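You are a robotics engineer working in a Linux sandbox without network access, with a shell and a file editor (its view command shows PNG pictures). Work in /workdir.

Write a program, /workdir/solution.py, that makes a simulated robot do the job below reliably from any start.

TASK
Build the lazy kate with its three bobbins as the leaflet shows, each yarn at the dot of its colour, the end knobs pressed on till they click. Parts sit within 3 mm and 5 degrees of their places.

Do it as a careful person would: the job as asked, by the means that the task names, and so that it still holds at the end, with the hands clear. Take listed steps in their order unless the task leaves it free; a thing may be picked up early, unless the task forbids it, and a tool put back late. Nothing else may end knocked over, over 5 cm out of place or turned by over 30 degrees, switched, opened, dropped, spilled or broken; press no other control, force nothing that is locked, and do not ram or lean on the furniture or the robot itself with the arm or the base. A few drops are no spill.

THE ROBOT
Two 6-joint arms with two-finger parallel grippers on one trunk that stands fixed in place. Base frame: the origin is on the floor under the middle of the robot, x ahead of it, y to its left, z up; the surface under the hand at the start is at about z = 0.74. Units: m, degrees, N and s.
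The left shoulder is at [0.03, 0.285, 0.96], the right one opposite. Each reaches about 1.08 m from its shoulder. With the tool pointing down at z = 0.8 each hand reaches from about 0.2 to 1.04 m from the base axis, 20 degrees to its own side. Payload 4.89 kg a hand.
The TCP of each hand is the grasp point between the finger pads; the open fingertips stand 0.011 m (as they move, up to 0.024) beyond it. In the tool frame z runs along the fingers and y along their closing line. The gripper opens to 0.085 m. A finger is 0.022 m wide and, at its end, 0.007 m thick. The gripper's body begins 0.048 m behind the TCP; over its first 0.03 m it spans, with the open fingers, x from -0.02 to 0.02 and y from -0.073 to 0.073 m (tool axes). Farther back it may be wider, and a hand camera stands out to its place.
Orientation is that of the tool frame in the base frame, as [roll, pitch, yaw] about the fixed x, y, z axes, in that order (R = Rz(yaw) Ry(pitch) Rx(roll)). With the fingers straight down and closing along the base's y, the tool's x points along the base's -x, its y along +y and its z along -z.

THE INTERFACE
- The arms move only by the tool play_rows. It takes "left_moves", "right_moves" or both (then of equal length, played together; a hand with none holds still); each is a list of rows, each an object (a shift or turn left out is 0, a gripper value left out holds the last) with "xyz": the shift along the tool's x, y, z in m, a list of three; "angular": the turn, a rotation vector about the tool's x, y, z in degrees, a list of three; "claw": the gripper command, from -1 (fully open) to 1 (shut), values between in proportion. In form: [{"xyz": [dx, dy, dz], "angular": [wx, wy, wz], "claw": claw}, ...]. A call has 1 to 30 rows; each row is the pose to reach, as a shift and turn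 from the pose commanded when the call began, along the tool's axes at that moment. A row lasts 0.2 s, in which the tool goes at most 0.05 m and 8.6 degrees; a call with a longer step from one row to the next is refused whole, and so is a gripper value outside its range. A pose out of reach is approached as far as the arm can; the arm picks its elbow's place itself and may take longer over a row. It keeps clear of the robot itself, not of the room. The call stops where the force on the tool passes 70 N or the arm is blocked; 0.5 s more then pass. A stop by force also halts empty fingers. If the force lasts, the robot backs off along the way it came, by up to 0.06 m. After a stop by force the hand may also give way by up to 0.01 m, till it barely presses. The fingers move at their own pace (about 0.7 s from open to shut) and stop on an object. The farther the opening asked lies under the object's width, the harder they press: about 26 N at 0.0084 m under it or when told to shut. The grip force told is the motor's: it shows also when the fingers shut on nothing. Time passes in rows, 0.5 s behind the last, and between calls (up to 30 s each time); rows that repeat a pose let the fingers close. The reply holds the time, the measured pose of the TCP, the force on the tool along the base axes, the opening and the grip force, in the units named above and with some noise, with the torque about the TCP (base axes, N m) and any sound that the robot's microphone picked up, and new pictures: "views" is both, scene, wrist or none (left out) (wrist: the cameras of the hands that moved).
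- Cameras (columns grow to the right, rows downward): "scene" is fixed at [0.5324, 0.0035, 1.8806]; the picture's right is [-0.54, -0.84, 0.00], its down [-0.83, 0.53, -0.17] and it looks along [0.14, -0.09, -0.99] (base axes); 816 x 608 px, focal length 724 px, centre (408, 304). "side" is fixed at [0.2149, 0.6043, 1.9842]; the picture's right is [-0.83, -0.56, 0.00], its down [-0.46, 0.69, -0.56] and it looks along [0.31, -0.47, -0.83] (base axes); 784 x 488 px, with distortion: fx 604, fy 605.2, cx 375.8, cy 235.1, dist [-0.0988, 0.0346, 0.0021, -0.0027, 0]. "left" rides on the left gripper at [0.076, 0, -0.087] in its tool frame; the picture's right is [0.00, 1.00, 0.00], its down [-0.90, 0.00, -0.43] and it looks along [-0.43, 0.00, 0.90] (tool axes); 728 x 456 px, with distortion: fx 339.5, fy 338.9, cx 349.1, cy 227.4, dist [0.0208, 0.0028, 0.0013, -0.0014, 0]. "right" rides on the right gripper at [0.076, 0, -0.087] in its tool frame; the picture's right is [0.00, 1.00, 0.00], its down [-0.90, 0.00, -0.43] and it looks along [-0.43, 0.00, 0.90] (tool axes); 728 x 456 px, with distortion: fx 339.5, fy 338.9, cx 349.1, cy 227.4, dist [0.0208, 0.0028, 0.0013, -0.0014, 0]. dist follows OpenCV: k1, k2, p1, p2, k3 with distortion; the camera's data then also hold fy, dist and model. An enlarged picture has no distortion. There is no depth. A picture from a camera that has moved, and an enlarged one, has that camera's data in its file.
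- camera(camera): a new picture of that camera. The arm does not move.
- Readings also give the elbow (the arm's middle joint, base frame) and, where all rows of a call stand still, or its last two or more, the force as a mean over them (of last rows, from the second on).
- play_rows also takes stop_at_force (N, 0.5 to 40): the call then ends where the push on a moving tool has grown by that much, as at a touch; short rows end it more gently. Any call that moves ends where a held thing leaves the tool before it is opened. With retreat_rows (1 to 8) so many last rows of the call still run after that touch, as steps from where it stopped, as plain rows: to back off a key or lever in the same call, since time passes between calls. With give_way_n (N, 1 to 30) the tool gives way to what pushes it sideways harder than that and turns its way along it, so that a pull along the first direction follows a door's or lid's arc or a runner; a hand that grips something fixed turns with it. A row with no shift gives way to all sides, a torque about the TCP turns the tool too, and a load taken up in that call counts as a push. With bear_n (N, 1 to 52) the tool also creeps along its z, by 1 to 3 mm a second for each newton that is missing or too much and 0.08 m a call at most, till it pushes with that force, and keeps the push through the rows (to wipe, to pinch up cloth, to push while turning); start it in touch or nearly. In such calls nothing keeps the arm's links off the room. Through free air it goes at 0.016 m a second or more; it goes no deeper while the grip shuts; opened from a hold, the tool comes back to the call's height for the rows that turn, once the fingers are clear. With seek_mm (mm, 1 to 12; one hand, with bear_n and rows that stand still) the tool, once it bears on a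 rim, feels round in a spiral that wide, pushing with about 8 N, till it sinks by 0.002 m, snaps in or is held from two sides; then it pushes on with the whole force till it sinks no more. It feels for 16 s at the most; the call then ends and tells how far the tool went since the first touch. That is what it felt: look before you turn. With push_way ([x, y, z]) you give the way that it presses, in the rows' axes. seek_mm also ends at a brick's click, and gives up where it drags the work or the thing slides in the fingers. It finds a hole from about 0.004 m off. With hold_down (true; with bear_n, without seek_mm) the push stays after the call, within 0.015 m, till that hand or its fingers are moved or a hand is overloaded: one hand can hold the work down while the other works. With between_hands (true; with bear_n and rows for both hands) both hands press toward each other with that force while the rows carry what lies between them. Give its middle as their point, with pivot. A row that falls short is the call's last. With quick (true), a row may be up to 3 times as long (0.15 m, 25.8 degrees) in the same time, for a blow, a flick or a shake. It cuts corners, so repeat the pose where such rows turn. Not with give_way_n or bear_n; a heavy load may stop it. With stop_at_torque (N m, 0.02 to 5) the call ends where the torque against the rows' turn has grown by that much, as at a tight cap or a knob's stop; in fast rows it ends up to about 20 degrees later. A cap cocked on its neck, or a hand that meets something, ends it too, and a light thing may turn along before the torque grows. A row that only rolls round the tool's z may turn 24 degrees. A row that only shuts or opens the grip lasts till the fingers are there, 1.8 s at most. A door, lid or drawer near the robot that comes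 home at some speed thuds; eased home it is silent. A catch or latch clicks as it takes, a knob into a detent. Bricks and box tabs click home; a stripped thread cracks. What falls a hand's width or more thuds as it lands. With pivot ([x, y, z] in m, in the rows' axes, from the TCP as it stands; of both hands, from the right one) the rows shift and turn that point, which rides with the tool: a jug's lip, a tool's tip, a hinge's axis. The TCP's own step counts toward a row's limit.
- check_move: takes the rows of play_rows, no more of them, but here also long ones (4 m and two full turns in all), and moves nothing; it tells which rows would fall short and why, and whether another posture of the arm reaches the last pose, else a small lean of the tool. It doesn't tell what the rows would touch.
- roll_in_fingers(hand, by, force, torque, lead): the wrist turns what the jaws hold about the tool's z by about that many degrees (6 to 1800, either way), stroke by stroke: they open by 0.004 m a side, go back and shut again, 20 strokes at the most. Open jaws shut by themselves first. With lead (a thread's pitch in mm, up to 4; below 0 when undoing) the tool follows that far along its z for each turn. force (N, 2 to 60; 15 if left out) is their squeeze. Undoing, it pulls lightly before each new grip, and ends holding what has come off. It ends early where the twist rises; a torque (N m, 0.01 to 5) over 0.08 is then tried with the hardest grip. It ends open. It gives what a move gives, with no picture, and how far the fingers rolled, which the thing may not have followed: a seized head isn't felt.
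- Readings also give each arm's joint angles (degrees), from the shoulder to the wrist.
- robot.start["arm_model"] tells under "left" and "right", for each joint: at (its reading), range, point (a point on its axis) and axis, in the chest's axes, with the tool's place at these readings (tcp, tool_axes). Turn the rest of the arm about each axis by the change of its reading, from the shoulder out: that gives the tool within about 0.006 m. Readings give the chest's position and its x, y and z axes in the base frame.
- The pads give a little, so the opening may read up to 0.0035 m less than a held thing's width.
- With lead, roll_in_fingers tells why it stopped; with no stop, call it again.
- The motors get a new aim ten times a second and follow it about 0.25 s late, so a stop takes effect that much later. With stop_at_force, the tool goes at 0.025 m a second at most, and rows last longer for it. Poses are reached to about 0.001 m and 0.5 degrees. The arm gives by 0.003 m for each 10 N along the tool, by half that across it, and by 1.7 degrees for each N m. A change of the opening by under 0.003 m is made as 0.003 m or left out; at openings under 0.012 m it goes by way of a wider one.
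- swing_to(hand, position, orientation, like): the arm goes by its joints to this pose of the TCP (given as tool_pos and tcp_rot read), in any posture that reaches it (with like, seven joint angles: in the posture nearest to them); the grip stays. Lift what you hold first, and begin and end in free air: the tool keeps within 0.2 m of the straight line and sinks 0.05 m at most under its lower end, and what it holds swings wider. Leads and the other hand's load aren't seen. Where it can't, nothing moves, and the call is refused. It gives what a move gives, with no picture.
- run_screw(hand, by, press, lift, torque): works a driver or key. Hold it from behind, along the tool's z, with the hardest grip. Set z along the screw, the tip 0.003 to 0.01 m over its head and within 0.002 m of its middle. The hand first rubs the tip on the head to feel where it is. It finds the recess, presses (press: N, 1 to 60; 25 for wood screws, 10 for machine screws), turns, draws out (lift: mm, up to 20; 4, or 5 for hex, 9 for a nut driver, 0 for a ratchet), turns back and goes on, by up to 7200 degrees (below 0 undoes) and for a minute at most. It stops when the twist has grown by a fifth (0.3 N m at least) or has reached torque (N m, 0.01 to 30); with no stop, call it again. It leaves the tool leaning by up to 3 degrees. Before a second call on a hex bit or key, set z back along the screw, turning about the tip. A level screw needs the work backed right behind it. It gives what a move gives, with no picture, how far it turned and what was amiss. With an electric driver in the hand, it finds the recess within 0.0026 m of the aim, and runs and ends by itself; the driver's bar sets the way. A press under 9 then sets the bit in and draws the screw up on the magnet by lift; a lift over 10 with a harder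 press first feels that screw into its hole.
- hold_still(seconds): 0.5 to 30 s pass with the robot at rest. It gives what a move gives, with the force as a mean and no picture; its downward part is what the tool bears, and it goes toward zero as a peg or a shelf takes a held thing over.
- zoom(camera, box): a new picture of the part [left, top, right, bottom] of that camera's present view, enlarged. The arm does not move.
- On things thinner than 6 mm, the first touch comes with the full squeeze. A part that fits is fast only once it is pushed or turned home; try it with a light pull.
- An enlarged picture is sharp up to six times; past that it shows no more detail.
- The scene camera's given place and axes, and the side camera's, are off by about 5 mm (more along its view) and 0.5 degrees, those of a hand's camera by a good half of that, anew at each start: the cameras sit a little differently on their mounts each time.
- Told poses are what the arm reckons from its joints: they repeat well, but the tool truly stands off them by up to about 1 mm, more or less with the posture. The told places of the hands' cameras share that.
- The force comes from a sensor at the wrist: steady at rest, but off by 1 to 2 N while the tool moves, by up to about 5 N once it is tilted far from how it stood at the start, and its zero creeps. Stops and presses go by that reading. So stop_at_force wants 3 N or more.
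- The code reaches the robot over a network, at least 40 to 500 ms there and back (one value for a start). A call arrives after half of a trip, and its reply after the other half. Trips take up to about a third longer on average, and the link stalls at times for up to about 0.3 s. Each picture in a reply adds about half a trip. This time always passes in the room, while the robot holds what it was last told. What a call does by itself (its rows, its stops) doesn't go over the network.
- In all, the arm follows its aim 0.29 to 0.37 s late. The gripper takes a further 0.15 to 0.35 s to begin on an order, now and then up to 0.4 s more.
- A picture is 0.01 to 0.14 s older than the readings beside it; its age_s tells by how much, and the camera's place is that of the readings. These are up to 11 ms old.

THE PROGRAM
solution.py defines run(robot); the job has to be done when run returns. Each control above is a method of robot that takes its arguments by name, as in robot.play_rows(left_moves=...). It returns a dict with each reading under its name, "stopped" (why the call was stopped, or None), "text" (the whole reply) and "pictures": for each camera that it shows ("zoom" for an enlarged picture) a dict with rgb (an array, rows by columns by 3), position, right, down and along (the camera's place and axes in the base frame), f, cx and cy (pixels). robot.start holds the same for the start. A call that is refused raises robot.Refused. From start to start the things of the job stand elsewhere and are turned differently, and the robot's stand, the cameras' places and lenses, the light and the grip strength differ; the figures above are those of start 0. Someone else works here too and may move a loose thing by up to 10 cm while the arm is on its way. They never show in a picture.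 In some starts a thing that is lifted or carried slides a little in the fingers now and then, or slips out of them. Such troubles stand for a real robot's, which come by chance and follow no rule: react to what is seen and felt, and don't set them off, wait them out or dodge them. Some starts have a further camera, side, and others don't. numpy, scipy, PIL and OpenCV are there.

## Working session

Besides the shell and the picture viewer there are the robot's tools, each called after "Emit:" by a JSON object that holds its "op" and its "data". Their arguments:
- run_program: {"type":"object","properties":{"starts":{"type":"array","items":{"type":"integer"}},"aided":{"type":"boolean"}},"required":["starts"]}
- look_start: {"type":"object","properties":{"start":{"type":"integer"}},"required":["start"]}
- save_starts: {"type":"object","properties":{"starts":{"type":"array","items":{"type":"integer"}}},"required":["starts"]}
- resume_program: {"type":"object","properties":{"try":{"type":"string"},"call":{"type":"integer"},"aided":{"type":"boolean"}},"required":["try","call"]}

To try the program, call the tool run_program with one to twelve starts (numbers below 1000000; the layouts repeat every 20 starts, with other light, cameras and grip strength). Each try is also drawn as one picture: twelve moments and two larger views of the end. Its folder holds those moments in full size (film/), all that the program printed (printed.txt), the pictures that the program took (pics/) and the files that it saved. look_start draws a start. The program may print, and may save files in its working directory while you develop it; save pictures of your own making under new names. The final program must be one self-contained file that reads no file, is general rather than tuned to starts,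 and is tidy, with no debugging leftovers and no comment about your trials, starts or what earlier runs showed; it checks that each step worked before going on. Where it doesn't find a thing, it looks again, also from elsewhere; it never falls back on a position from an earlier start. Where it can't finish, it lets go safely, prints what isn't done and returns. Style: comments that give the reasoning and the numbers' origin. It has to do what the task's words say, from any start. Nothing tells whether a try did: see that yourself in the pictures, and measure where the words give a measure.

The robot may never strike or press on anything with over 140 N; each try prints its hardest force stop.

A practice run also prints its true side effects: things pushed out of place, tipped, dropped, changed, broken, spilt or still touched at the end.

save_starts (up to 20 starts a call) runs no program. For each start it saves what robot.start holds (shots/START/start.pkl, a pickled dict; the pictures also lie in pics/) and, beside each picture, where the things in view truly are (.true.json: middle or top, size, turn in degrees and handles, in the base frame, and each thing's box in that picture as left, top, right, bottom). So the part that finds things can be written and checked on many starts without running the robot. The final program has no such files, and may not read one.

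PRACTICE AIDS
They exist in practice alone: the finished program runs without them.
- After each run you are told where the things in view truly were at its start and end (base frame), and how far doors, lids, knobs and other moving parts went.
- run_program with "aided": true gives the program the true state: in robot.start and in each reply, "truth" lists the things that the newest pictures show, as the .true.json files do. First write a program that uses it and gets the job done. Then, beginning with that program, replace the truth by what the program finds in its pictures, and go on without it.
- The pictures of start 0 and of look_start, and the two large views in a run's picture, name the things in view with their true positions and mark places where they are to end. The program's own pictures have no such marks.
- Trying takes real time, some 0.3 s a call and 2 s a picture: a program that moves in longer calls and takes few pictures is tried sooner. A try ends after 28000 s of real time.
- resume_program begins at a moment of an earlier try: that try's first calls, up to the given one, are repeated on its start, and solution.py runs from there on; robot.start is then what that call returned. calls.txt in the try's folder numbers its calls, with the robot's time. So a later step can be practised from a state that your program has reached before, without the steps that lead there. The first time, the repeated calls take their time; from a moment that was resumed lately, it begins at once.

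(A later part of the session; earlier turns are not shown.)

Emit:
{"op": "run_program", "data": {"starts": [112,113,114,115,116,117,118,119,120,121,126,128]}}

```text
start 112: the program ran to its end; ended at 530 s after 323 calls; force stops 0; side effects: none; picture: runs/011_start112/film.png
truly, at the start (base frame, m): lazy kate base middle [0.609, -0.049, 0.756], turned -24.0 degrees; steel rod middle [0.558, 0.19, 0.822], turned -94.0 degrees; brake washer middle [0.577, 0.239, 0.772], turned -94.0 degrees; grooved whorl middle [0.572, -0.268, 0.759], turned -89.0 degrees; wound core middle [0.732, -0.319, 0.787], turned -155.0 degrees; bobbin flange middle [0.659, -0.266, 0.757], turned -89.0 degrees; steel rod middle [0.613, 0.186, 0.822], turned -94.0 degrees; brake washer middle [0.647, 0.234, 0.772], turned -94.0 degrees; grooved whorl middle [0.574, -0.355, 0.759], turned -89.0 degrees; wound core middle [0.843, -0.415, 0.775], turned -85.0 degrees; bobbin flange middle [0.661, -0.353, 0.757], turned -89.0 degrees; steel rod middle [0.668, 0.182, 0.822], turned -94.0 degrees; brake washer middle [0.717, 0.229, 0.772], turned -94.0 degrees; grooved whorl middle [0.576, -0.442, 0.759], turned -89.0 degrees; wound core middle [0.748, -0.244, 0.787], turned -72.0 degrees; bobbin flange middle [0.663, -0.44, 0.757], turned -89.0 degrees
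truly, at the end (base frame, m): lazy kate base middle [0.609, -0.049, 0.756], turned -24.0 degrees; steel rod middle [0.698, -0.083, 0.827], turned -95.0 degrees; brake washer middle [0.524, -0.005, 0.778], turned -106.0 degrees; grooved whorl middle [0.538, 0.007, 0.788], turned -83.0 degrees; wound core middle [0.585, 0.065, 0.763], turned 146.0 degrees; bobbin flange middle [0.611, -0.044, 0.871], turned -88.0 degrees; steel rod middle [0.607, 0.085, 0.765], turned -55.0 degrees; brake washer middle [0.611, -0.044, 0.777], turned -99.0 degrees; grooved whorl middle [0.611, -0.044, 0.789], turned -87.0 degrees; wound core middle [0.611, -0.043, 0.831], turned -85.0 degrees; bobbin flange middle [0.622, 0.098, 0.767], turned -45.0 degrees; steel rod middle [0.611, -0.044, 0.827], turned -94.0 degrees; brake washer middle [0.698, -0.082, 0.777], turned -100.0 degrees; grooved whorl middle [0.698, -0.082, 0.789], turned -85.0 degrees; wound core middle [0.697, -0.082, 0.831], turned -68.0 degrees; bobbin flange middle [0.697, -0.083, 0.871], turned -88.0 degrees
Setback: the blue core is not where it was
Setback: a rod's tip is not where it should be
Setback: a rod's tip is not where it should be
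Setback: a rod's tip is not where it should be
Setback: a rod's tip is not where it should be
Giving up: 4 attempts failed
Not done: bar at the yellow dot, knob at the red dot, knob at the yellow dot, knob at the blue dot, click at the red dot, click at the yellow dot, click at the blue dot

start 113: the program ran to its end; ended at 611 s after 381 calls; force stops 0; side effects: none; picture: runs/011_start113/film.png
truly, at the start (base frame, m): lazy kate base middle [0.625, -0.088, 0.756], turned -175.0 degrees; steel rod middle [0.596, 0.156, 0.822], turned -84.0 degrees; brake washer middle [0.606, 0.208, 0.772], turned -84.0 degrees; grooved whorl middle [0.581, -0.254, 0.759], turned 13.0 degrees; wound core middle [0.747, -0.365, 0.787], turned -90.0 degrees; bobbin flange middle [0.66, -0.278, 0.757], turned -90.0 degrees; steel rod middle [0.651, 0.162, 0.822], turned -84.0 degrees; brake washer middle [0.675, 0.215, 0.772], turned -84.0 degrees; grooved whorl middle [0.573, -0.365, 0.759], turned -90.0 degrees; wound core middle [0.831, -0.472, 0.775], turned 11.0 degrees; bobbin flange middle [0.66, -0.365, 0.757], turned -90.0 degrees; steel rod middle [0.705, 0.167, 0.822], turned -84.0 degrees; brake washer middle [0.745, 0.223, 0.772], turned -84.0 degrees; grooved whorl middle [0.551, -0.461, 0.759], turned -145.0 degrees; wound core middle [0.756, -0.164, 0.761], turned -178.0 degrees; bobbin flange middle [0.66, -0.452, 0.757], turned -90.0 degrees
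truly, at the end (base frame, m): lazy kate base middle [0.625, -0.088, 0.756], turned -175.0 degrees; steel rod middle [0.531, -0.102, 0.827], turned -84.0 degrees; brake washer middle [0.626, -0.094, 0.777], turned -80.0 degrees; grooved whorl middle [0.626, -0.094, 0.789], turned 20.0 degrees; wound core middle [0.721, -0.086, 0.831], turned -89.0 degrees; bobbin flange middle [0.721, -0.086, 0.871], turned -89.0 degrees; steel rod middle [0.72, -0.086, 0.827], turned -84.0 degrees; brake washer middle [0.72, -0.086, 0.777], turned -81.0 degrees; grooved whorl middle [0.721, -0.086, 0.789], turned -89.0 degrees; wound core middle [0.626, -0.093, 0.831], turned 12.0 degrees; bobbin flange middle [0.626, -0.093, 0.871], turned -90.0 degrees; steel rod middle [0.626, -0.094, 0.827], turned -83.0 degrees; brake washer middle [0.531, -0.101, 0.777], turned -82.0 degrees; grooved whorl middle [0.531, -0.101, 0.789], turned -141.0 degrees; wound core middle [0.532, -0.102, 0.831], turned 160.0 degrees; bobbin flange middle [0.532, -0.102, 0.871], turned -90.0 degrees
The lazy kate is built.

start 114: the program ran to its end; ended at 770 s after 415 calls; force stops 0; side effects: none; picture: runs/011_start114/film.png
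truly, at the start (base frame, m): lazy kate base middle [0.714, 0.121, 0.756], turned 169.0 degrees; steel rod middle [0.608, 0.334, 0.822], turned -105.0 degrees; brake washer middle [0.636, 0.379, 0.772], turned -105.0 degrees; grooved whorl middle [0.619, -0.188, 0.759], turned -90.0 degrees; wound core middle [0.792, -0.276, 0.787], turned -90.0 degrees; bobbin flange middle [0.706, -0.189, 0.757], turned -90.0 degrees; steel rod middle [0.661, 0.319, 0.822], turned -105.0 degrees; brake washer middle [0.703, 0.361, 0.772], turned -105.0 degrees; grooved whorl middle [0.618, -0.275, 0.759], turned -90.0 degrees; wound core middle [0.886, -0.391, 0.775], turned 61.0 degrees; bobbin flange middle [0.705, -0.276, 0.757], turned -90.0 degrees; steel rod middle [0.714, 0.305, 0.822], turned -105.0 degrees; brake washer middle [0.771, 0.342, 0.772], turned -105.0 degrees; grooved whorl middle [0.598, -0.356, 0.759], turned 41.0 degrees; wound core middle [0.793, -0.189, 0.787], turned -90.0 degrees; bobbin flange middle [0.705, -0.363, 0.757], turned -90.0 degrees
truly, at the end (base frame, m): lazy kate base middle [0.714, 0.121, 0.756], turned 169.0 degrees; steel rod middle [0.62, 0.134, 0.827], turned -106.0 degrees; brake washer middle [0.806, 0.097, 0.777], turned -116.0 degrees; grooved whorl middle [0.807, 0.097, 0.789], turned -91.0 degrees; wound core middle [0.807, 0.097, 0.831], turned -91.0 degrees; bobbin flange middle [0.807, 0.097, 0.871], turned -91.0 degrees; steel rod middle [0.806, 0.097, 0.827], turned -106.0 degrees; brake washer middle [0.62, 0.134, 0.777], turned -119.0 degrees; grooved whorl middle [0.713, 0.115, 0.789], turned -137.0 degrees; wound core middle [0.713, 0.115, 0.831], turned 1.0 degrees; bobbin flange middle [0.713, 0.115, 0.871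], turned -121.0 degrees; steel rod middle [0.713, 0.115, 0.827], turned -106.0 degrees; brake washer middle [0.713, 0.115, 0.777], turned -114.0 degrees; grooved whorl middle [0.62, 0.134, 0.789], turned 46.0 degrees; wound core middle [0.62, 0.134, 0.831], turned -90.0 degrees; bobbin flange middle [0.62, 0.134, 0.871], turned -119.0 degrees
Setback: the whorl has left the fingers
Setback: the whorl has left the fingers
Setback: the flange has left the fingers
The lazy kate is built.

start 115: the program ran to its end; ended at 576 s after 361 calls; force stops 0; side effects: none; picture: runs/011_start115/film.png
truly, at the start (base frame, m): lazy kate base middle [0.713, -0.065, 0.756], turned -39.0 degrees; steel rod middle [0.678, 0.148, 0.822], turned -84.0 degrees; brake washer middle [0.688, 0.2, 0.772], turned -84.0 degrees; grooved whorl middle [0.671, -0.291, 0.759], turned -87.0 degrees; wound core middle [0.871, -0.397, 0.787], turned 88.0 degrees; bobbin flange middle [0.772, -0.253, 0.757], turned -179.0 degrees; steel rod middle [0.733, 0.154, 0.822], turned -84.0 degrees; brake washer middle [0.757, 0.208, 0.772], turned -84.0 degrees; grooved whorl middle [0.676, -0.378, 0.759], turned -87.0 degrees; wound core middle [0.923, -0.464, 0.775], turned -149.0 degrees; bobbin flange middle [0.792, -0.372, 0.757], turned -31.0 degrees; steel rod middle [0.788, 0.16, 0.822], turned -84.0 degrees; brake washer middle [0.827, 0.215, 0.772], turned -84.0 degrees; grooved whorl middle [0.68, -0.465, 0.759], turned -87.0 degrees; wound core middle [0.845, -0.282, 0.787], turned -87.0 degrees; bobbin flange middle [0.767, -0.461, 0.757], turned -87.0 degrees
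truly, at the end (base frame, m): lazy kate base middle [0.713, -0.065, 0.756], turned -39.0 degrees; steel rod middle [0.791, -0.121, 0.827], turned -84.0 degrees; brake washer middle [0.717, -0.061, 0.777], turned -81.0 degrees; grooved whorl middle [0.79, -0.121, 0.789], turned -85.0 degrees; wound core middle [0.643, -0.001, 0.831], turned 88.0 degrees; bobbin flange middle [0.791, -0.121, 0.871], turned -178.0 degrees; steel rod middle [0.643, -0.001, 0.827], turned -84.0 degrees; brake washer middle [0.644, -0.001, 0.777], turned -77.0 degrees; grooved whorl middle [0.643, 0.0, 0.789], turned -86.0 degrees; wound core middle [0.717, -0.061, 0.831], turned -149.0 degrees; bobbin flange middle [0.643, -0.001, 0.871], turned -32.0 degrees; steel rod middle [0.717, -0.061, 0.827], turned -84.0 degrees; brake washer middle [0.791, -0.121, 0.777], turned 14.0 degrees; grooved whorl middle [0.717, -0.06, 0.789], turned -80.0 degrees; wound core middle [0.791, -0.121, 0.831], turned -87.0 degrees; bobbin flange middle [0.717, -0.061, 0.871], turned -87.0 degrees
Setback: the left arm did not arrive: None
The lazy kate is built.

start 116: the program ran to its end; ended at 691 s after 366 calls; force stops 0; side effects: none; picture: runs/011_start116/film.png
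truly, at the start (base frame, m): lazy kate base middle [0.719, -0.014, 0.756], turned -55.0 degrees; steel rod middle [0.627, 0.232, 0.822], turned -100.0 degrees; brake washer middle [0.651, 0.28, 0.772], turned -100.0 degrees; grooved whorl middle [0.62, -0.268, 0.759], turned -91.0 degrees; wound core middle [0.792, -0.359, 0.787], turned -91.0 degrees; bobbin flange middle [0.707, -0.27, 0.757], turned -91.0 degrees; steel rod middle [0.682, 0.223, 0.822], turned -100.0 degrees; brake washer middle [0.72, 0.268, 0.772], turned -100.0 degrees; grooved whorl middle [0.618, -0.355, 0.759], turned -91.0 degrees; wound core middle [0.879, -0.394, 0.775], turned -19.0 degrees; bobbin flange middle [0.697, -0.362, 0.757], turned 157.0 degrees; steel rod middle [0.736, 0.213, 0.822], turned -100.0 degrees; brake washer middle [0.789, 0.255, 0.772], turned -100.0 degrees; grooved whorl middle [0.587, -0.46, 0.759], turned 125.0 degrees; wound core middle [0.794, -0.272, 0.787], turned -91.0 degrees; bobbin flange middle [0.753, -0.46, 0.757], turned 19.0 degrees
truly, at the end (base frame, m): lazy kate base middle [0.719, -0.014, 0.756], turned -55.0 degrees; steel rod middle [0.669, 0.067, 0.827], turned -98.0 degrees; brake washer middle [0.778, -0.089, 0.777], turned -109.0 degrees; grooved whorl middle [0.778, -0.088, 0.789], turned -97.0 degrees; wound core middle [0.669, 0.067, 0.831], turned -91.0 degrees; bobbin flange middle [0.669, 0.066, 0.871], turned -91.0 degrees; steel rod middle [0.724, -0.011, 0.827], turned -100.0 degrees; brake washer middle [0.724, -0.011, 0.777], turned -105.0 degrees; grooved whorl middle [0.724, -0.011, 0.789], turned -92.0 degrees; wound core middle [0.724, -0.011, 0.831], turned -19.0 degrees; bobbin flange middle [0.779, -0.088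, 0.871], turned 157.0 degrees; steel rod middle [0.779, -0.088, 0.827], turned -100.0 degrees; brake washer middle [0.669, 0.066, 0.777], turned -109.0 degrees; grooved whorl middle [0.669, 0.066, 0.789], turned 129.0 degrees; wound core middle [0.779, -0.088, 0.831], turned -91.0 degrees; bobbin flange middle [0.724, -0.011, 0.871], turned 19.0 degrees
Setback: the whorl is not where it was
The lazy kate is built.

start 117: the program ran to its end; ended at 575 s after 349 calls; force stops 0; side effects: none; picture: runs/011_start117/film.png
truly, at the start (base frame, m): lazy kate base middle [0.756, 0.019, 0.756], turned 162.0 degrees; steel rod middle [0.645, 0.284, 0.822], turned -109.0 degrees; brake washer middle [0.675, 0.328, 0.772], turned -109.0 degrees; grooved whorl middle [0.669, -0.136, 0.759], turned -4.0 degrees; wound core middle [0.847, -0.288, 0.787], turned -33.0 degrees; bobbin flange middle [0.76, -0.178, 0.757], turned -90.0 degrees; steel rod middle [0.697, 0.267, 0.822], turned -109.0 degrees; brake washer middle [0.742, 0.306, 0.772], turned -109.0 degrees; grooved whorl middle [0.673, -0.265, 0.759], turned -90.0 degrees; wound core middle [0.946, -0.34, 0.775], turned -139.0 degrees; bobbin flange middle [0.76, -0.265, 0.757], turned -90.0 degrees; steel rod middle [0.749, 0.249, 0.822], turned -109.0 degrees; brake washer middle [0.808, 0.283, 0.772], turned -109.0 degrees; grooved whorl middle [0.661, -0.345, 0.759], turned -117.0 degrees; wound core middle [0.847, -0.178, 0.787], turned -90.0 degrees; bobbin flange middle [0.76, -0.352, 0.757], turned -90.0 degrees
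truly, at the end (base frame, m): lazy kate base middle [0.756, 0.019, 0.756], turned 162.0 degrees; steel rod middle [0.664, 0.044, 0.827], turned -108.0 degrees; brake washer middle [0.844, -0.017, 0.777], turned -128.0 degrees; grooved whorl middle [0.844, -0.017, 0.789], turned -7.0 degrees; wound core middle [0.844, -0.017, 0.831], turned -32.0 degrees; bobbin flange middle [0.844, -0.017, 0.871], turned -90.0 degrees; steel rod middle [0.754, 0.013, 0.827], turned -109.0 degrees; brake washer middle [0.664, 0.043, 0.777], turned -131.0 degrees; grooved whorl middle [0.754, 0.013, 0.789], turned -120.0 degrees; wound core middle [0.754, 0.013, 0.831], turned -139.0 degrees; bobbin flange middle [0.754, 0.013, 0.871], turned -90.0 degrees; steel rod middle [0.844, -0.017, 0.827], turned -109.0 degrees; brake washer middle [0.754, 0.013, 0.777], turned -108.0 degrees; grooved whorl middle [0.664, 0.043, 0.789], turned -116.0 degrees; wound core middle [0.664, 0.044, 0.831], turned -90.0 degrees; bobbin flange middle [0.664, 0.044, 0.871], turned -90.0 degrees
The lazy kate is built.

start 118: the program ran to its end; ended at 650 s after 427 calls; force stops 0; side effects: none; picture: runs/011_start118/film.png
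truly, at the start (base frame, m): lazy kate base middle [0.654, -0.068, 0.756], turned -174.0 degrees; steel rod middle [0.541, 0.307, 0.822], turned -116.0 degrees; brake washer middle [0.577, 0.346, 0.772], turned -116.0 degrees; grooved whorl middle [0.573, -0.226, 0.759], turned -90.0 degrees; wound core middle [0.748, -0.312, 0.787], turned -90.0 degrees; bobbin flange middle [0.66, -0.226, 0.757], turned -90.0 degrees; steel rod middle [0.59, 0.283, 0.822], turned -116.0 degrees; brake washer middle [0.639, 0.315, 0.772], turned -116.0 degrees; grooved whorl middle [0.574, -0.313, 0.759], turned -90.0 degrees; wound core middle [0.854, -0.377, 0.76], turned -86.0 degrees; bobbin flange middle [0.661, -0.313, 0.757], turned -90.0 degrees; steel rod middle [0.639, 0.258, 0.822], turned -116.0 degrees; brake washer middle [0.702, 0.284, 0.772], turned -116.0 degrees; grooved whorl middle [0.581, -0.423, 0.759], turned -176.0 degrees; wound core middle [0.747, -0.225, 0.787], turned -90.0 degrees; bobbin flange middle [0.661, -0.4, 0.757], turned -90.0 degrees
truly, at the end (base frame, m): lazy kate base middle [0.654, -0.068, 0.756], turned -174.0 degrees; steel rod middle [0.655, -0.074, 0.827], turned -118.0 degrees; brake washer middle [0.56, -0.083, 0.777], turned -106.0 degrees; grooved whorl middle [0.655, -0.074, 0.789], turned -90.0 degrees; wound core middle [0.75, -0.065, 0.831], turned -90.0 degrees; bobbin flange middle [0.75, -0.065, 0.871], turned -90.0 degrees; steel rod middle [0.749, -0.065, 0.827], turned -117.0 degrees; brake washer middle [0.655, -0.074, 0.777], turned -109.0 degrees; grooved whorl middle [0.749, -0.065, 0.789], turned -77.0 degrees; wound core middle [0.655, -0.074, 0.831], turned 178.0 degrees; bobbin flange middle [0.56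, -0.083, 0.871], turned -84.0 degrees; steel rod middle [0.56, -0.083, 0.827], turned -117.0 degrees; brake washer middle [0.749, -0.065, 0.777], turned -84.0 degrees; grooved whorl middle [0.56, -0.083, 0.789], turned -172.0 degrees; wound core middle [0.56, -0.083, 0.831], turned -45.0 degrees; bobbin flange middle [0.655, -0.075, 0.871], turned -89.0 degrees
Setback: the blue core has left the fingers
Setback: the yellow core has left the fingers
The lazy kate is built.

start 119: the program ran to its end; ended at 624 s after 368 calls; force stops 0; side effects: none; picture: runs/011_start119/film.png
truly, at the start (base frame, m): lazy kate base middle [0.657, -0.083, 0.756], turned -39.0 degrees; steel rod middle [0.601, 0.147, 0.822], turned -88.0 degrees; brake washer middle [0.614, 0.199, 0.772], turned -88.0 degrees; grooved whorl middle [0.573, -0.278, 0.759], turned -90.0 degrees; wound core middle [0.747, -0.365, 0.787], turned -90.0 degrees; bobbin flange middle [0.676, -0.285, 0.757], turned -163.0 degrees; steel rod middle [0.656, 0.15, 0.822], turned -88.0 degrees; brake washer middle [0.684, 0.202, 0.772], turned -88.0 degrees; grooved whorl middle [0.573, -0.365, 0.759], turned -90.0 degrees; wound core middle [0.781, -0.484, 0.787], turned 138.0 degrees; bobbin flange middle [0.66, -0.365, 0.757], turned -90.0 degrees; steel rod middle [0.711, 0.152, 0.822], turned -88.0 degrees; brake washer middle [0.754, 0.205, 0.772], turned -88.0 degrees; grooved whorl middle [0.523, -0.466, 0.757], turned 144.0 degrees; wound core middle [0.747, -0.278, 0.787], turned -90.0 degrees; bobbin flange middle [0.66, -0.452, 0.757], turned -90.0 degrees
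truly, at the end (base frame, m): lazy kate base middle [0.657, -0.083, 0.756], turned -39.0 degrees; steel rod middle [0.734, -0.138, 0.827], turned -88.0 degrees; brake washer middle [0.661, -0.078, 0.777], turned -82.0 degrees; grooved whorl middle [0.66, -0.078, 0.789], turned -75.0 degrees; wound core middle [0.587, -0.018, 0.831], turned -89.0 degrees; bobbin flange middle [0.587, -0.018, 0.871], turned 178.0 degrees; steel rod middle [0.587, -0.018, 0.827], turned -97.0 degrees; brake washer middle [0.734, -0.138, 0.777], turned -84.0 degrees; grooved whorl middle [0.587, -0.018, 0.789], turned -90.0 degrees; wound core middle [0.661, -0.078, 0.831], turned 139.0 degrees; bobbin flange middle [0.661, -0.078, 0.871], turned -81.0 degrees; steel rod middle [0.661, -0.078, 0.827], turned -88.0 degrees; brake washer middle [0.587, -0.018, 0.777], turned -84.0 degrees; grooved whorl middle [0.734, -0.138, 0.789], turned 131.0 degrees; wound core middle [0.734, -0.138, 0.831], turned -90.0 degrees; bobbin flange middle [0.735, -0.138, 0.871], turned -90.0 degrees
The lazy kate is built.

start 120: the program ran to its end; ended at 632 s after 362 calls; force stops 0; side effects: none; picture: runs/011_start120/film.png
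truly, at the start (base frame, m): lazy kate base middle [0.648, -0.033, 0.756], turned -127.0 degrees; steel rod middle [0.648, 0.243, 0.822], turned -98.0 degrees; brake washer middle [0.67, 0.291, 0.772], turned -98.0 degrees; grooved whorl middle [0.617, -0.29, 0.759], turned -87.0 degrees; wound core middle [0.796, -0.368, 0.787], turned -87.0 degrees; bobbin flange middle [0.693, -0.262, 0.757], turned -12.0 degrees; steel rod middle [0.703, 0.235, 0.822], turned -98.0 degrees; brake washer middle [0.74, 0.281, 0.772], turned -98.0 degrees; grooved whorl middle [0.622, -0.377, 0.759], turned -87.0 degrees; wound core middle [0.863, -0.439, 0.775], turned 108.0 degrees; bobbin flange middle [0.712, -0.358, 0.757], turned 138.0 degrees; steel rod middle [0.757, 0.227, 0.822], turned -98.0 degrees; brake washer middle [0.809, 0.271, 0.772], turned -98.0 degrees; grooved whorl middle [0.626, -0.464, 0.759], turned -87.0 degrees; wound core middle [0.769, -0.256, 0.787], turned -138.0 degrees; bobbin flange middle [0.702, -0.475, 0.757], turned -77.0 degrees
truly, at the end (base frame, m): lazy kate base middle [0.648, -0.033, 0.756], turned -127.0 degrees; steel rod middle [0.71, 0.039, 0.827], turned -98.0 degrees; brake washer middle [0.596, -0.112, 0.777], turned -101.0 degrees; grooved whorl middle [0.711, 0.039, 0.789], turned -85.0 degrees; wound core middle [0.711, 0.039, 0.831], turned -87.0 degrees; bobbin flange middle [0.653, -0.037, 0.871], turned -12.0 degrees; steel rod middle [0.596, -0.112, 0.827], turned -98.0 degrees; brake washer middle [0.653, -0.037, 0.777], turned -102.0 degrees; grooved whorl middle [0.653, -0.036, 0.789], turned -86.0 degrees; wound core middle [0.653, -0.037, 0.831], turned 108.0 degrees; bobbin flange middle [0.711, 0.039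, 0.871], turned 137.0 degrees; steel rod middle [0.653, -0.037, 0.827], turned -98.0 degrees; brake washer middle [0.71, 0.039, 0.777], turned -101.0 degrees; grooved whorl middle [0.596, -0.112, 0.789], turned -86.0 degrees; wound core middle [0.596, -0.112, 0.831], turned -137.0 degrees; bobbin flange middle [0.596, -0.112, 0.871], turned -75.0 degrees
Setback: the washer is not where it was
The lazy kate is built.

start 121: the program ran to its end; ended at 603 s after 388 calls; force stops 0; side effects: none; picture: runs/011_start121/film.png
truly, at the start (base frame, m): lazy kate base middle [0.636, 0.096, 0.756], turned -157.0 degrees; steel rod middle [0.588, 0.288, 0.822], turned -74.0 degrees; brake washer middle [0.589, 0.341, 0.772], turned -74.0 degrees; grooved whorl middle [0.573, -0.178, 0.759], turned -90.0 degrees; wound core middle [0.742, -0.245, 0.787], turned 14.0 degrees; bobbin flange middle [0.656, -0.148, 0.757], turned -81.0 degrees; steel rod middle [0.641, 0.302, 0.822], turned -74.0 degrees; brake washer middle [0.656, 0.36, 0.772], turned -74.0 degrees; grooved whorl middle [0.573, -0.265, 0.759], turned -90.0 degrees; wound core middle [0.847, -0.326, 0.761], turned 94.0 degrees; bobbin flange middle [0.66, -0.265, 0.757], turned -90.0 degrees; steel rod middle [0.694, 0.317, 0.822], turned -74.0 degrees; brake washer middle [0.724, 0.378, 0.772], turned -74.0 degrees; grooved whorl middle [0.551, -0.341, 0.759], turned -19.0 degrees; wound core middle [0.747, -0.178, 0.787], turned -90.0 degrees; bobbin flange middle [0.66, -0.352, 0.757], turned -90.0 degrees
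truly, at the end (base frame, m): lazy kate base middle [0.636, 0.096, 0.756], turned -157.0 degrees; steel rod middle [0.726, 0.128, 0.827], turned -75.0 degrees; brake washer middle [0.639, 0.091, 0.777], turned -61.0 degrees; grooved whorl middle [0.726, 0.128, 0.789], turned -150.0 degrees; wound core middle [0.727, 0.128, 0.831], turned -6.0 degrees; bobbin flange middle [0.552, 0.054, 0.871], turned -80.0 degrees; steel rod middle [0.639, 0.091, 0.827], turned -75.0 degrees; brake washer middle [0.551, 0.053, 0.777], turned -74.0 degrees; grooved whorl middle [0.551, 0.053, 0.789], turned -89.0 degrees; wound core middle [0.639, 0.091, 0.831], turned 135.0 degrees; bobbin flange middle [0.639, 0.091, 0.871], turned -90.0 degrees; steel rod middle [0.551, 0.054, 0.827], turned -75.0 degrees; brake washer middle [0.726, 0.128, 0.777], turned -67.0 degrees; grooved whorl middle [0.639, 0.091, 0.789], turned -46.0 degrees; wound core middle [0.552, 0.054, 0.831], turned -89.0 degrees; bobbin flange middle [0.727, 0.128, 0.871], turned -157.0 degrees
The lazy kate is built.

start 126: the program ran to its end; ended at 569 s after 373 calls; force stops 0; side effects: none; picture: runs/011_start126/film.png
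truly, at the start (base frame, m): lazy kate base middle [0.742, -0.006, 0.756], turned -10.0 degrees; steel rod middle [0.668, 0.227, 0.822], turned -75.0 degrees; brake washer middle [0.669, 0.28, 0.772], turned -75.0 degrees; grooved whorl middle [0.674, -0.202, 0.759], turned -93.0 degrees; wound core middle [0.879, -0.351, 0.787], turned -76.0 degrees; bobbin flange middle [0.761, -0.222, 0.757], turned -93.0 degrees; steel rod middle [0.721, 0.241, 0.822], turned -75.0 degrees; brake washer middle [0.737, 0.298, 0.772], turned -75.0 degrees; grooved whorl middle [0.669, -0.289, 0.759], turned -93.0 degrees; wound core middle [0.94, -0.417, 0.76], turned 91.0 degrees; bobbin flange middle [0.756, -0.293, 0.757], turned -93.0 degrees; steel rod middle [0.774, 0.255, 0.822], turned -75.0 degrees; brake washer middle [0.805, 0.316, 0.772], turned -75.0 degrees; grooved whorl middle [0.632, -0.378, 0.759], turned -24.0 degrees; wound core middle [0.847, -0.211, 0.787], turned -93.0 degrees; bobbin flange middle [0.795, -0.417, 0.757], turned -26.0 degrees
truly, at the end (base frame, m): lazy kate base middle [0.742, -0.006, 0.756], turned -10.0 degrees; steel rod middle [0.743, 0.0, 0.827], turned -77.0 degrees; brake washer middle [0.65, 0.017, 0.777], turned -69.0 degrees; grooved whorl middle [0.65, 0.017, 0.789], turned -94.0 degrees; wound core middle [0.65, 0.017, 0.831], turned -75.0 degrees; bobbin flange middle [0.743, 0.0, 0.871], turned -135.0 degrees; steel rod middle [0.65, 0.017, 0.827], turned -76.0 degrees; brake washer middle [0.743, 0.0, 0.777], turned -55.0 degrees; grooved whorl middle [0.743, 0.0, 0.789], turned -95.0 degrees; wound core middle [0.743, 0.0, 0.831], turned 105.0 degrees; bobbin flange middle [0.836, -0.016, 0.871], turned -93.0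 degrees; steel rod middle [0.837, -0.016, 0.827], turned -75.0 degrees; brake washer middle [0.836, -0.017, 0.777], turned -65.0 degrees; grooved whorl middle [0.836, -0.017, 0.789], turned -20.0 degrees; wound core middle [0.836, -0.016, 0.831], turned -93.0 degrees; bobbin flange middle [0.65, 0.017, 0.871], turned -25.0 degrees
The lazy kate is built.

start 128: the program ran to its end; ended at 641 s after 419 calls; force stops 0; side effects: none; picture: runs/011_start128/film.png
truly, at the start (base frame, m): lazy kate base middle [0.74, -0.061, 0.756], turned 106.0 degrees; steel rod middle [0.705, 0.152, 0.822], turned -88.0 degrees; brake washer middle [0.718, 0.203, 0.772], turned -88.0 degrees; grooved whorl middle [0.673, -0.278, 0.759], turned -90.0 degrees; wound core middle [0.847, -0.365, 0.787], turned -90.0 degrees; bobbin flange middle [0.76, -0.278, 0.757], turned -90.0 degrees; steel rod middle [0.76, 0.154, 0.822], turned -88.0 degrees; brake washer middle [0.788, 0.206, 0.772], turned -88.0 degrees; grooved whorl middle [0.673, -0.365, 0.759], turned -90.0 degrees; wound core middle [0.95, -0.447, 0.761], turned -94.0 degrees; bobbin flange middle [0.76, -0.365, 0.757], turned -90.0 degrees; steel rod middle [0.815, 0.156, 0.822], turned -88.0 degrees; brake washer middle [0.858, 0.209, 0.772], turned -88.0 degrees; grooved whorl middle [0.673, -0.452, 0.759], turned -90.0 degrees; wound core middle [0.83, -0.271, 0.787], turned 50.0 degrees; bobbin flange middle [0.776, -0.48, 0.757], turned 63.0 degrees
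truly, at the end (base frame, m): lazy kate base middle [0.74, -0.061, 0.756], turned 106.0 degrees; steel rod middle [0.708, 0.028, 0.827], turned -78.0 degrees; brake washer middle [0.734, -0.063, 0.777], turned -89.0 degrees; grooved whorl middle [0.708, 0.029, 0.789], turned -80.0 degrees; wound core middle [0.76, -0.154, 0.831], turned -90.0 degrees; bobbin flange middle [0.76, -0.154, 0.871], turned -90.0 degrees; steel rod middle [0.734, -0.063, 0.827], turned -88.0 degrees; brake washer middle [0.708, 0.028, 0.777], turned -91.0 degrees; grooved whorl middle [0.734, -0.063, 0.789], turned -70.0 degrees; wound core middle [0.734, -0.063, 0.831], turned -105.0 degrees; bobbin flange middle [0.707, 0.028, 0.871], turned -90.0 degrees; steel rod middle [0.76, -0.154, 0.827], turned -87.0 degrees; brake washer middle [0.76, -0.154, 0.777], turned -10.0 degrees; grooved whorl middle [0.76, -0.154, 0.789], turned -90.0 degrees; wound core middle [0.708, 0.028, 0.831], turned 50.0 degrees; bobbin flange middle [0.734, -0.063, 0.871], turned 63.0 degrees
Setback: a part did not go in
The lazy kate is built.
```

```bash
cd /workdir && cp solution.py sol_011.py && awk '/== add \[.flange/{f=1} f' runs/011_start112/log.txt | grep -v "options\|look \|line_up" | cut -c1-175 | head -75
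```

```text
== add ['flange', 0]
   r 386.4 fly [ 0.6611 -0.3528  0.9546] e [-0.5 -0.3  0.1] [ 0.  -0.2  0. ] F [0.3, 0.6, -0.1] w 0.0685 {'opening': np.float64(0.068)} 
    fit locate 0.66 [ 0.6606 -0.3521  0.7619] d [-0.5  0.6 -1. ] lean [ 0.1 -0.1] n1 0.0s
   r 388.9 hover_over [ 0.6606 -0.3521  0.7905] e [-0.2 -0.4  0.4] [-0.1 -0.   0. ] F [0.1, 0.6, 0.0] w 0.0685  
    fit locate 0.64 [ 0.6608 -0.3522  0.7606] d [ 0.5 -0.  -2.3] lean [-0.4  0.1] n1 0.1s
   r 391.1 pick [ 0.6608 -0.3522  0.7722] e [-0.  -0.5  0.3] [-0.1 -0.   0. ] F [-0.7, 1.0, 0.6] w 0.0685 {'stop_at_force': 8} 
   r 393.4 pick [ 0.6608 -0.3524  0.7723] e [-0.1 -0.3  0.2] [-0.1 -0.   0. ] F [-0.6, 1.0, 0.5] w 0.0561 {'opening': 0} 
    pick [-0.1  0.  11.9] [ 0. -0.]
   r 397.8 fly [ 0.5586 -0.0049  0.9558] e [0.4 0.6 0.3] [0. 0. 0.] F [0.3, 0.4, 0.3] w 0.0561 {'opening': None} 
    fit fitted 0.53 [ 0.559  -0.0039  0.945 ] d [-0.1  0.4  0.8] lean [ 0.  -0.3] n1 0.1s
    fit fitted 0.53 [ 0.559  -0.0039  0.945 ] d [-0.1  0.4  0.8] lean [ 0.  -0.3] n1 0.0s
    gauge [-0.   0.4 11.1] [-0.  -0.3] yaw 180.0
    fit sight_tip 0.55 [ 0.5239 -0.0054  0.9038] d [ 0.2 -0.5 -0.1] lean [-0.6 -0.4] n1 0.0s
   r 400.3 lower [ 0.5239 -0.0058  0.937 ] e [-0.  0.  0.] [-0.2  0.1  0. ] F [-0.3, 0.6, 0.3] w 0.0561  
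   r 405.8 lower [ 0.5239 -0.0058  0.8859] e [0.4 0.1 0.5] [-0.   0.1 -0. ] F [0.6, 0.7, 2.5] w 0.0561 {'stop_at_force': 7} 
    lower depth 38.6 of 39.0 off [-0.3 -0.1]
   r 408.2 release [ 0.5241 -0.0058  0.9546] e [ 0.1 -0.2 -0.3] [-0.  0. -0.] F [1.3, 0.3, -1.0] w 0.0689 {'opening': np.float64(0.068)} 
    fit confirm 0.59 [ 0.5244 -0.0051  0.8746] d [ 0.5  0.3 -1.3] lean [-0.  0.] n1 0.0s
== add ['flange', 1]
   r 411.5 fly [ 0.6591 -0.2659  0.9546] e [-0.7  0.  -0.1] [-0.1  0.1  0. ] F [0.0, 0.7, 0.1] w 0.0689 {'opening': np.float64(0.068)} 
    fit locate 0.64 [ 0.6586 -0.2652  0.762 ] d [-0.4  0.7 -0.9] lean [ 0.1 -0. ] n1 0.0s
   r 414.0 hover_over [ 0.6586 -0.2652  0.7907] e [-0.1  0.7 -0.4] [ 0.1 -0.2  0. ] F [0.3, 0.3, 1.0] w 0.0689  
    fit locate 0.65 [ 0.6589 -0.2653  0.7605] d [ 0.5 -0.1 -2.4] lean [-0.4  0.1] n1 0.1s
   r 416.3 pick [ 0.6589 -0.2653  0.7721] e [ 0.   0.7 -0.1] [ 0.1 -0.2  0. ] F [-0.2, -0.4, -0.2] w 0.0689 {'stop_at_force': 8} 
   r 419.1 pick [ 0.6589 -0.265   0.7721] e [0.  0.4 0.1] [ 0.1 -0.1  0. ] F [0.0, -0.2, 0.1] w 0.0561 {'opening': 0} 
    pick [ 0.1 -0.  11.7] [-0.2  0. ]
   r 422.8 fly [ 0.6457 -0.0441  0.9556] e [0.8 0.2 0.1] [-0.   0.4 -0. ] F [0.4, 0.8, 0.1] w 0.0561 {'opening': None} 
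    fit fitted 0.55 [ 0.6462 -0.0434  0.9444] d [-0.2  0.5  0.4] lean [ 0.4 -0.2] n1 0.1s
    fit fitted 0.55 [ 0.6462 -0.0434  0.9444] d [-0.2  0.5  0.4] lean [ 0.4 -0.2] n1 0.0s
    gauge [ 0.2  0.5 11.3] [-0.2 -0.2] yaw -180.0
    fit sight_tip 0.53 [ 0.6104 -0.0432  0.9038] d [-0.3  0.9 -0.1] lean [-0.6 -0.1] n1 0.0s
   r 425.3 lower [ 0.6106 -0.0437  0.9371] e [ 0.2 -0.7 -0.4] [-0.1 -0.1 -0. ] F [0.7, 0.4, 0.1] w 0.0561  
   r 430.8 lower [ 0.6107 -0.044   0.8863] e [ 0.3 -0.  -0. ] [-0.1 -0.1 -0. ] F [-0.1, 0.7, 0.3] w 0.0561 {'stop_at_force': 7} 
    lower depth 38.8 of 39.0 off [-0.5  0.4]
   r 433.2 release [ 0.6108 -0.044   0.9546] e [ 0.2 -0.3 -0.2] [-0. -0. -0.] F [0.2, 0.1, -0.2] w 0.0689 {'opening': np.float64(0.068)} 
    fit confirm 0.60 [ 0.6108 -0.0436  0.8748] d [ 0.4 -0.4 -1. ] lean [0. 0.] n1 0.0s
== add ['flange', 2]
   r 436.9 fly [ 0.6635 -0.4399  0.9546] e [-0.3 -0.1 -0.6] [ 0.3  0.1 -0. ] F [0.1, 0.5, 0.0] w 0.0689 {'opening': np.float64(0.068)} 
    fit locate 0.64 [ 0.6614 -0.4393  0.7634] d [-2.   0.5  0.5] lean [-0.8 -0.4] n1 0.0s
   r 439.3 hover_over [ 0.6614 -0.4393  0.7921] e [-0.1 -0.1 -0.7] [ 0.3  0.1 -0. ] F [0.6, 0.8, 1.2] w 0.0689  
    fit locate 0.65 [ 0.6626 -0.4391  0.7609] d [ 1.   0.2 -2. ] lean [-0.1 -0.1] n1 0.1s
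   r 441.5 pick [ 0.6626 -0.4391  0.7725] e [0.3 0.  0.1] [-0.2  0.  -0. ] F [0.8, 0.5, 0.4] w 0.0689 {'stop_at_force': 8} 
   r 443.8 pick [ 0.6627 -0.4391  0.7726] e [ 0.2 -0.1  0.1] [-0.2  0.  -0. ] F [1.0, 0.6, 3.0] w 0.0561 {'opening': 0} 
    pick [ 0.3  0.  11.8] [ 0. -0.]
   r 448.2 fly [ 0.7325 -0.0818  0.9557] e [ 0.1 -0.1 -0.2] [0. 0. 0.] F [0.1, 0.5, -0.4] w 0.0561 {'opening': None} 
    fit fitted 0.58 [ 0.7326 -0.0813  0.9442] d [0.3 0.6 0.4] lean [ 0.  -0.4] n1 0.1s
    fit fitted 0.58 [ 0.7326 -0.0813  0.9442] d [0.3 0.6 0.4] lean [ 0.  -0.4] n1 0.0s
    gauge [ 0.   0.6 11.3] [-0.  -0.4] yaw 180.0
    fit sight_tip 0.51 [ 0.697  -0.0817  0.9038] d [-0.2  0.2 -0.1] lean [-0.7  0.1] n1 0.0s
   r 450.7 lower [ 0.697  -0.0822  0.9372] e [-0.1 -0.7 -0.4] [-0.1  0.  -0. ] F [0.8, 0.4, -0.2] w 0.0561  
   r 456.1 lower [ 0.6969 -0.0825  0.8864] e [-0.   0.2 -0.1] [ 0.1 -0.1  0. ] F [0.7, 0.9, 0.5] w 0.0561 {'stop_at_force': 7} 
    lower depth 38.9 of 39.0 off [0.  0.1]
   r 458.6 release [ 0.6969 -0.0824  0.9546] e [ 0.1 -0.2  0. ] [ 0.  -0.1  0. ] F [0.9, 0.6, -1.0] w 0.0689 {'opening': np.float64(0.068)} 
    fit confirm 0.52 [ 0.6967 -0.082   0.8748] d [-0.2 -0.4 -1.1] lean [ 0.1 -0.1] n1 0.0s
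== add ['bar', 1]
   r 462.8 fly [ 0.33 -0.55  1.12] e [-0.4  0.6  0. ] [-0.2  0.1  0.1] F [0.7, 1.1, -0.8] w 0.0689 {'opening': None} 
   l 465.9 fly [0.608  0.3517 0.9546] e [ 1.1  0.5 -0.3] [0.3 0.3 0. ] F [-1.0, 0.3, 0.2] w 0.0376 {'opening': np.float64(0.038000000000000006)} 
    fit locate 0.77 [0.6451 0.3491 0.7807] d [-10.2   0.7  27.8] lean [ 0.4 -0. ] n34 0.5s
   l 468.6 hover_over [0.6092 0.3516 0.8152] e [0.8 1.  0.9] [ 0. -0. -0.] F [-0.8, 0.0, 0.2] w 0.0376  
    fit locate 0.70 [0.6452 0.3488 0.7804] d [-11.3   0.6  27.5] lean [ 0.4 -0. ] n34 0.2s
   l 472.0 pick [0.6093 0.3513 0.7939] e [-0.  -0.5  0.3] [ 0.  -0.  -0.1] F [-0.1, 0.2, 0.5] w 0.0376 {'stop_at_force': 8} 
   l 473.8 pick [0.6093 0.3511 0.794 ] e [-0.  -0.4  0.4] [ 0.  -0.  -0.1] F [-0.1, -0.2, 0.3] w 0.026 {'opening': 0} 
    pick [-36.   0.  14.] [-0.  0.]
   l 478.1 fly [0.6151 0.0073 0.9599] e [ 0.8 -0.8 -0.2] [ 0.1 -0.2 -0. ] F [-0.7, 0.2, -0.1] w 0.026 {'opening': None} 
    fit fitted 0.66 [ 0.6491 -0.0073  0.9452] d [ 0.3  0.8 -0.5] lean [ 0.6 -0.5] n1 0.1s
    fit fitted 0.66 [ 0.6491 -0.0073  0.9452] d [ 0.3  0.8 -0.5] lean [ 0.6 -0.5] n1 0.0s
    gauge [-35.9   0.9  14.6] [-0.8 -0.1] yaw 179.5
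    fit sight_tip 0.40 [ 0.611  -0.0429  0.9039] d [0.8 0.1 0. ] lean [ 0.1 -0.1] n1 0.0s
    fit sight_tip 0.52 [ 0.5253 -0.0057  0.9039] d [ 1.1 -1.4 -0. ] lean [ 0.3 -0. ] n1 0.0s
   l 481.0 lower [ 0.5791 -0.0297  0.9419] e [ 0.2 -0.1  0.3] [-0.1  0.1  0. ] F [-0.4, -0.2, 0.2] w 0.026  
   l 484.5 lower [ 0.5792 -0.0297  0.9008] e [ 0.4  0.3 19.6] [-0.3 -0.6  0. ] F [-0.9, -0.1, 0.2] w 0.026 {'stop_at_force': 7} ["stopped in row 14 (left hand): the force on t
    lower depth 9.5 of 29.0 off [-0.7 -0.1]
   l 486.9 fly [0.6166 0.0053 0.96  ] e [0.7 0.4 2.3] [ 0.8  1.  -0. ] F [0.1, 0.1, 4.4] w 0.026 {'opening': None} 
    fit fitted 0.63 [ 0.65   -0.0087  0.9492] d [-0.4 -0.7  1.8] lean [ 0.2 -0.5] n1 0.1s
    fit fitted 0.66 [ 0.6501 -0.0088  0.949 ] d [-0.2 -0.8  1.5] lean [-0.4 -0.2] n1 0.0s
```

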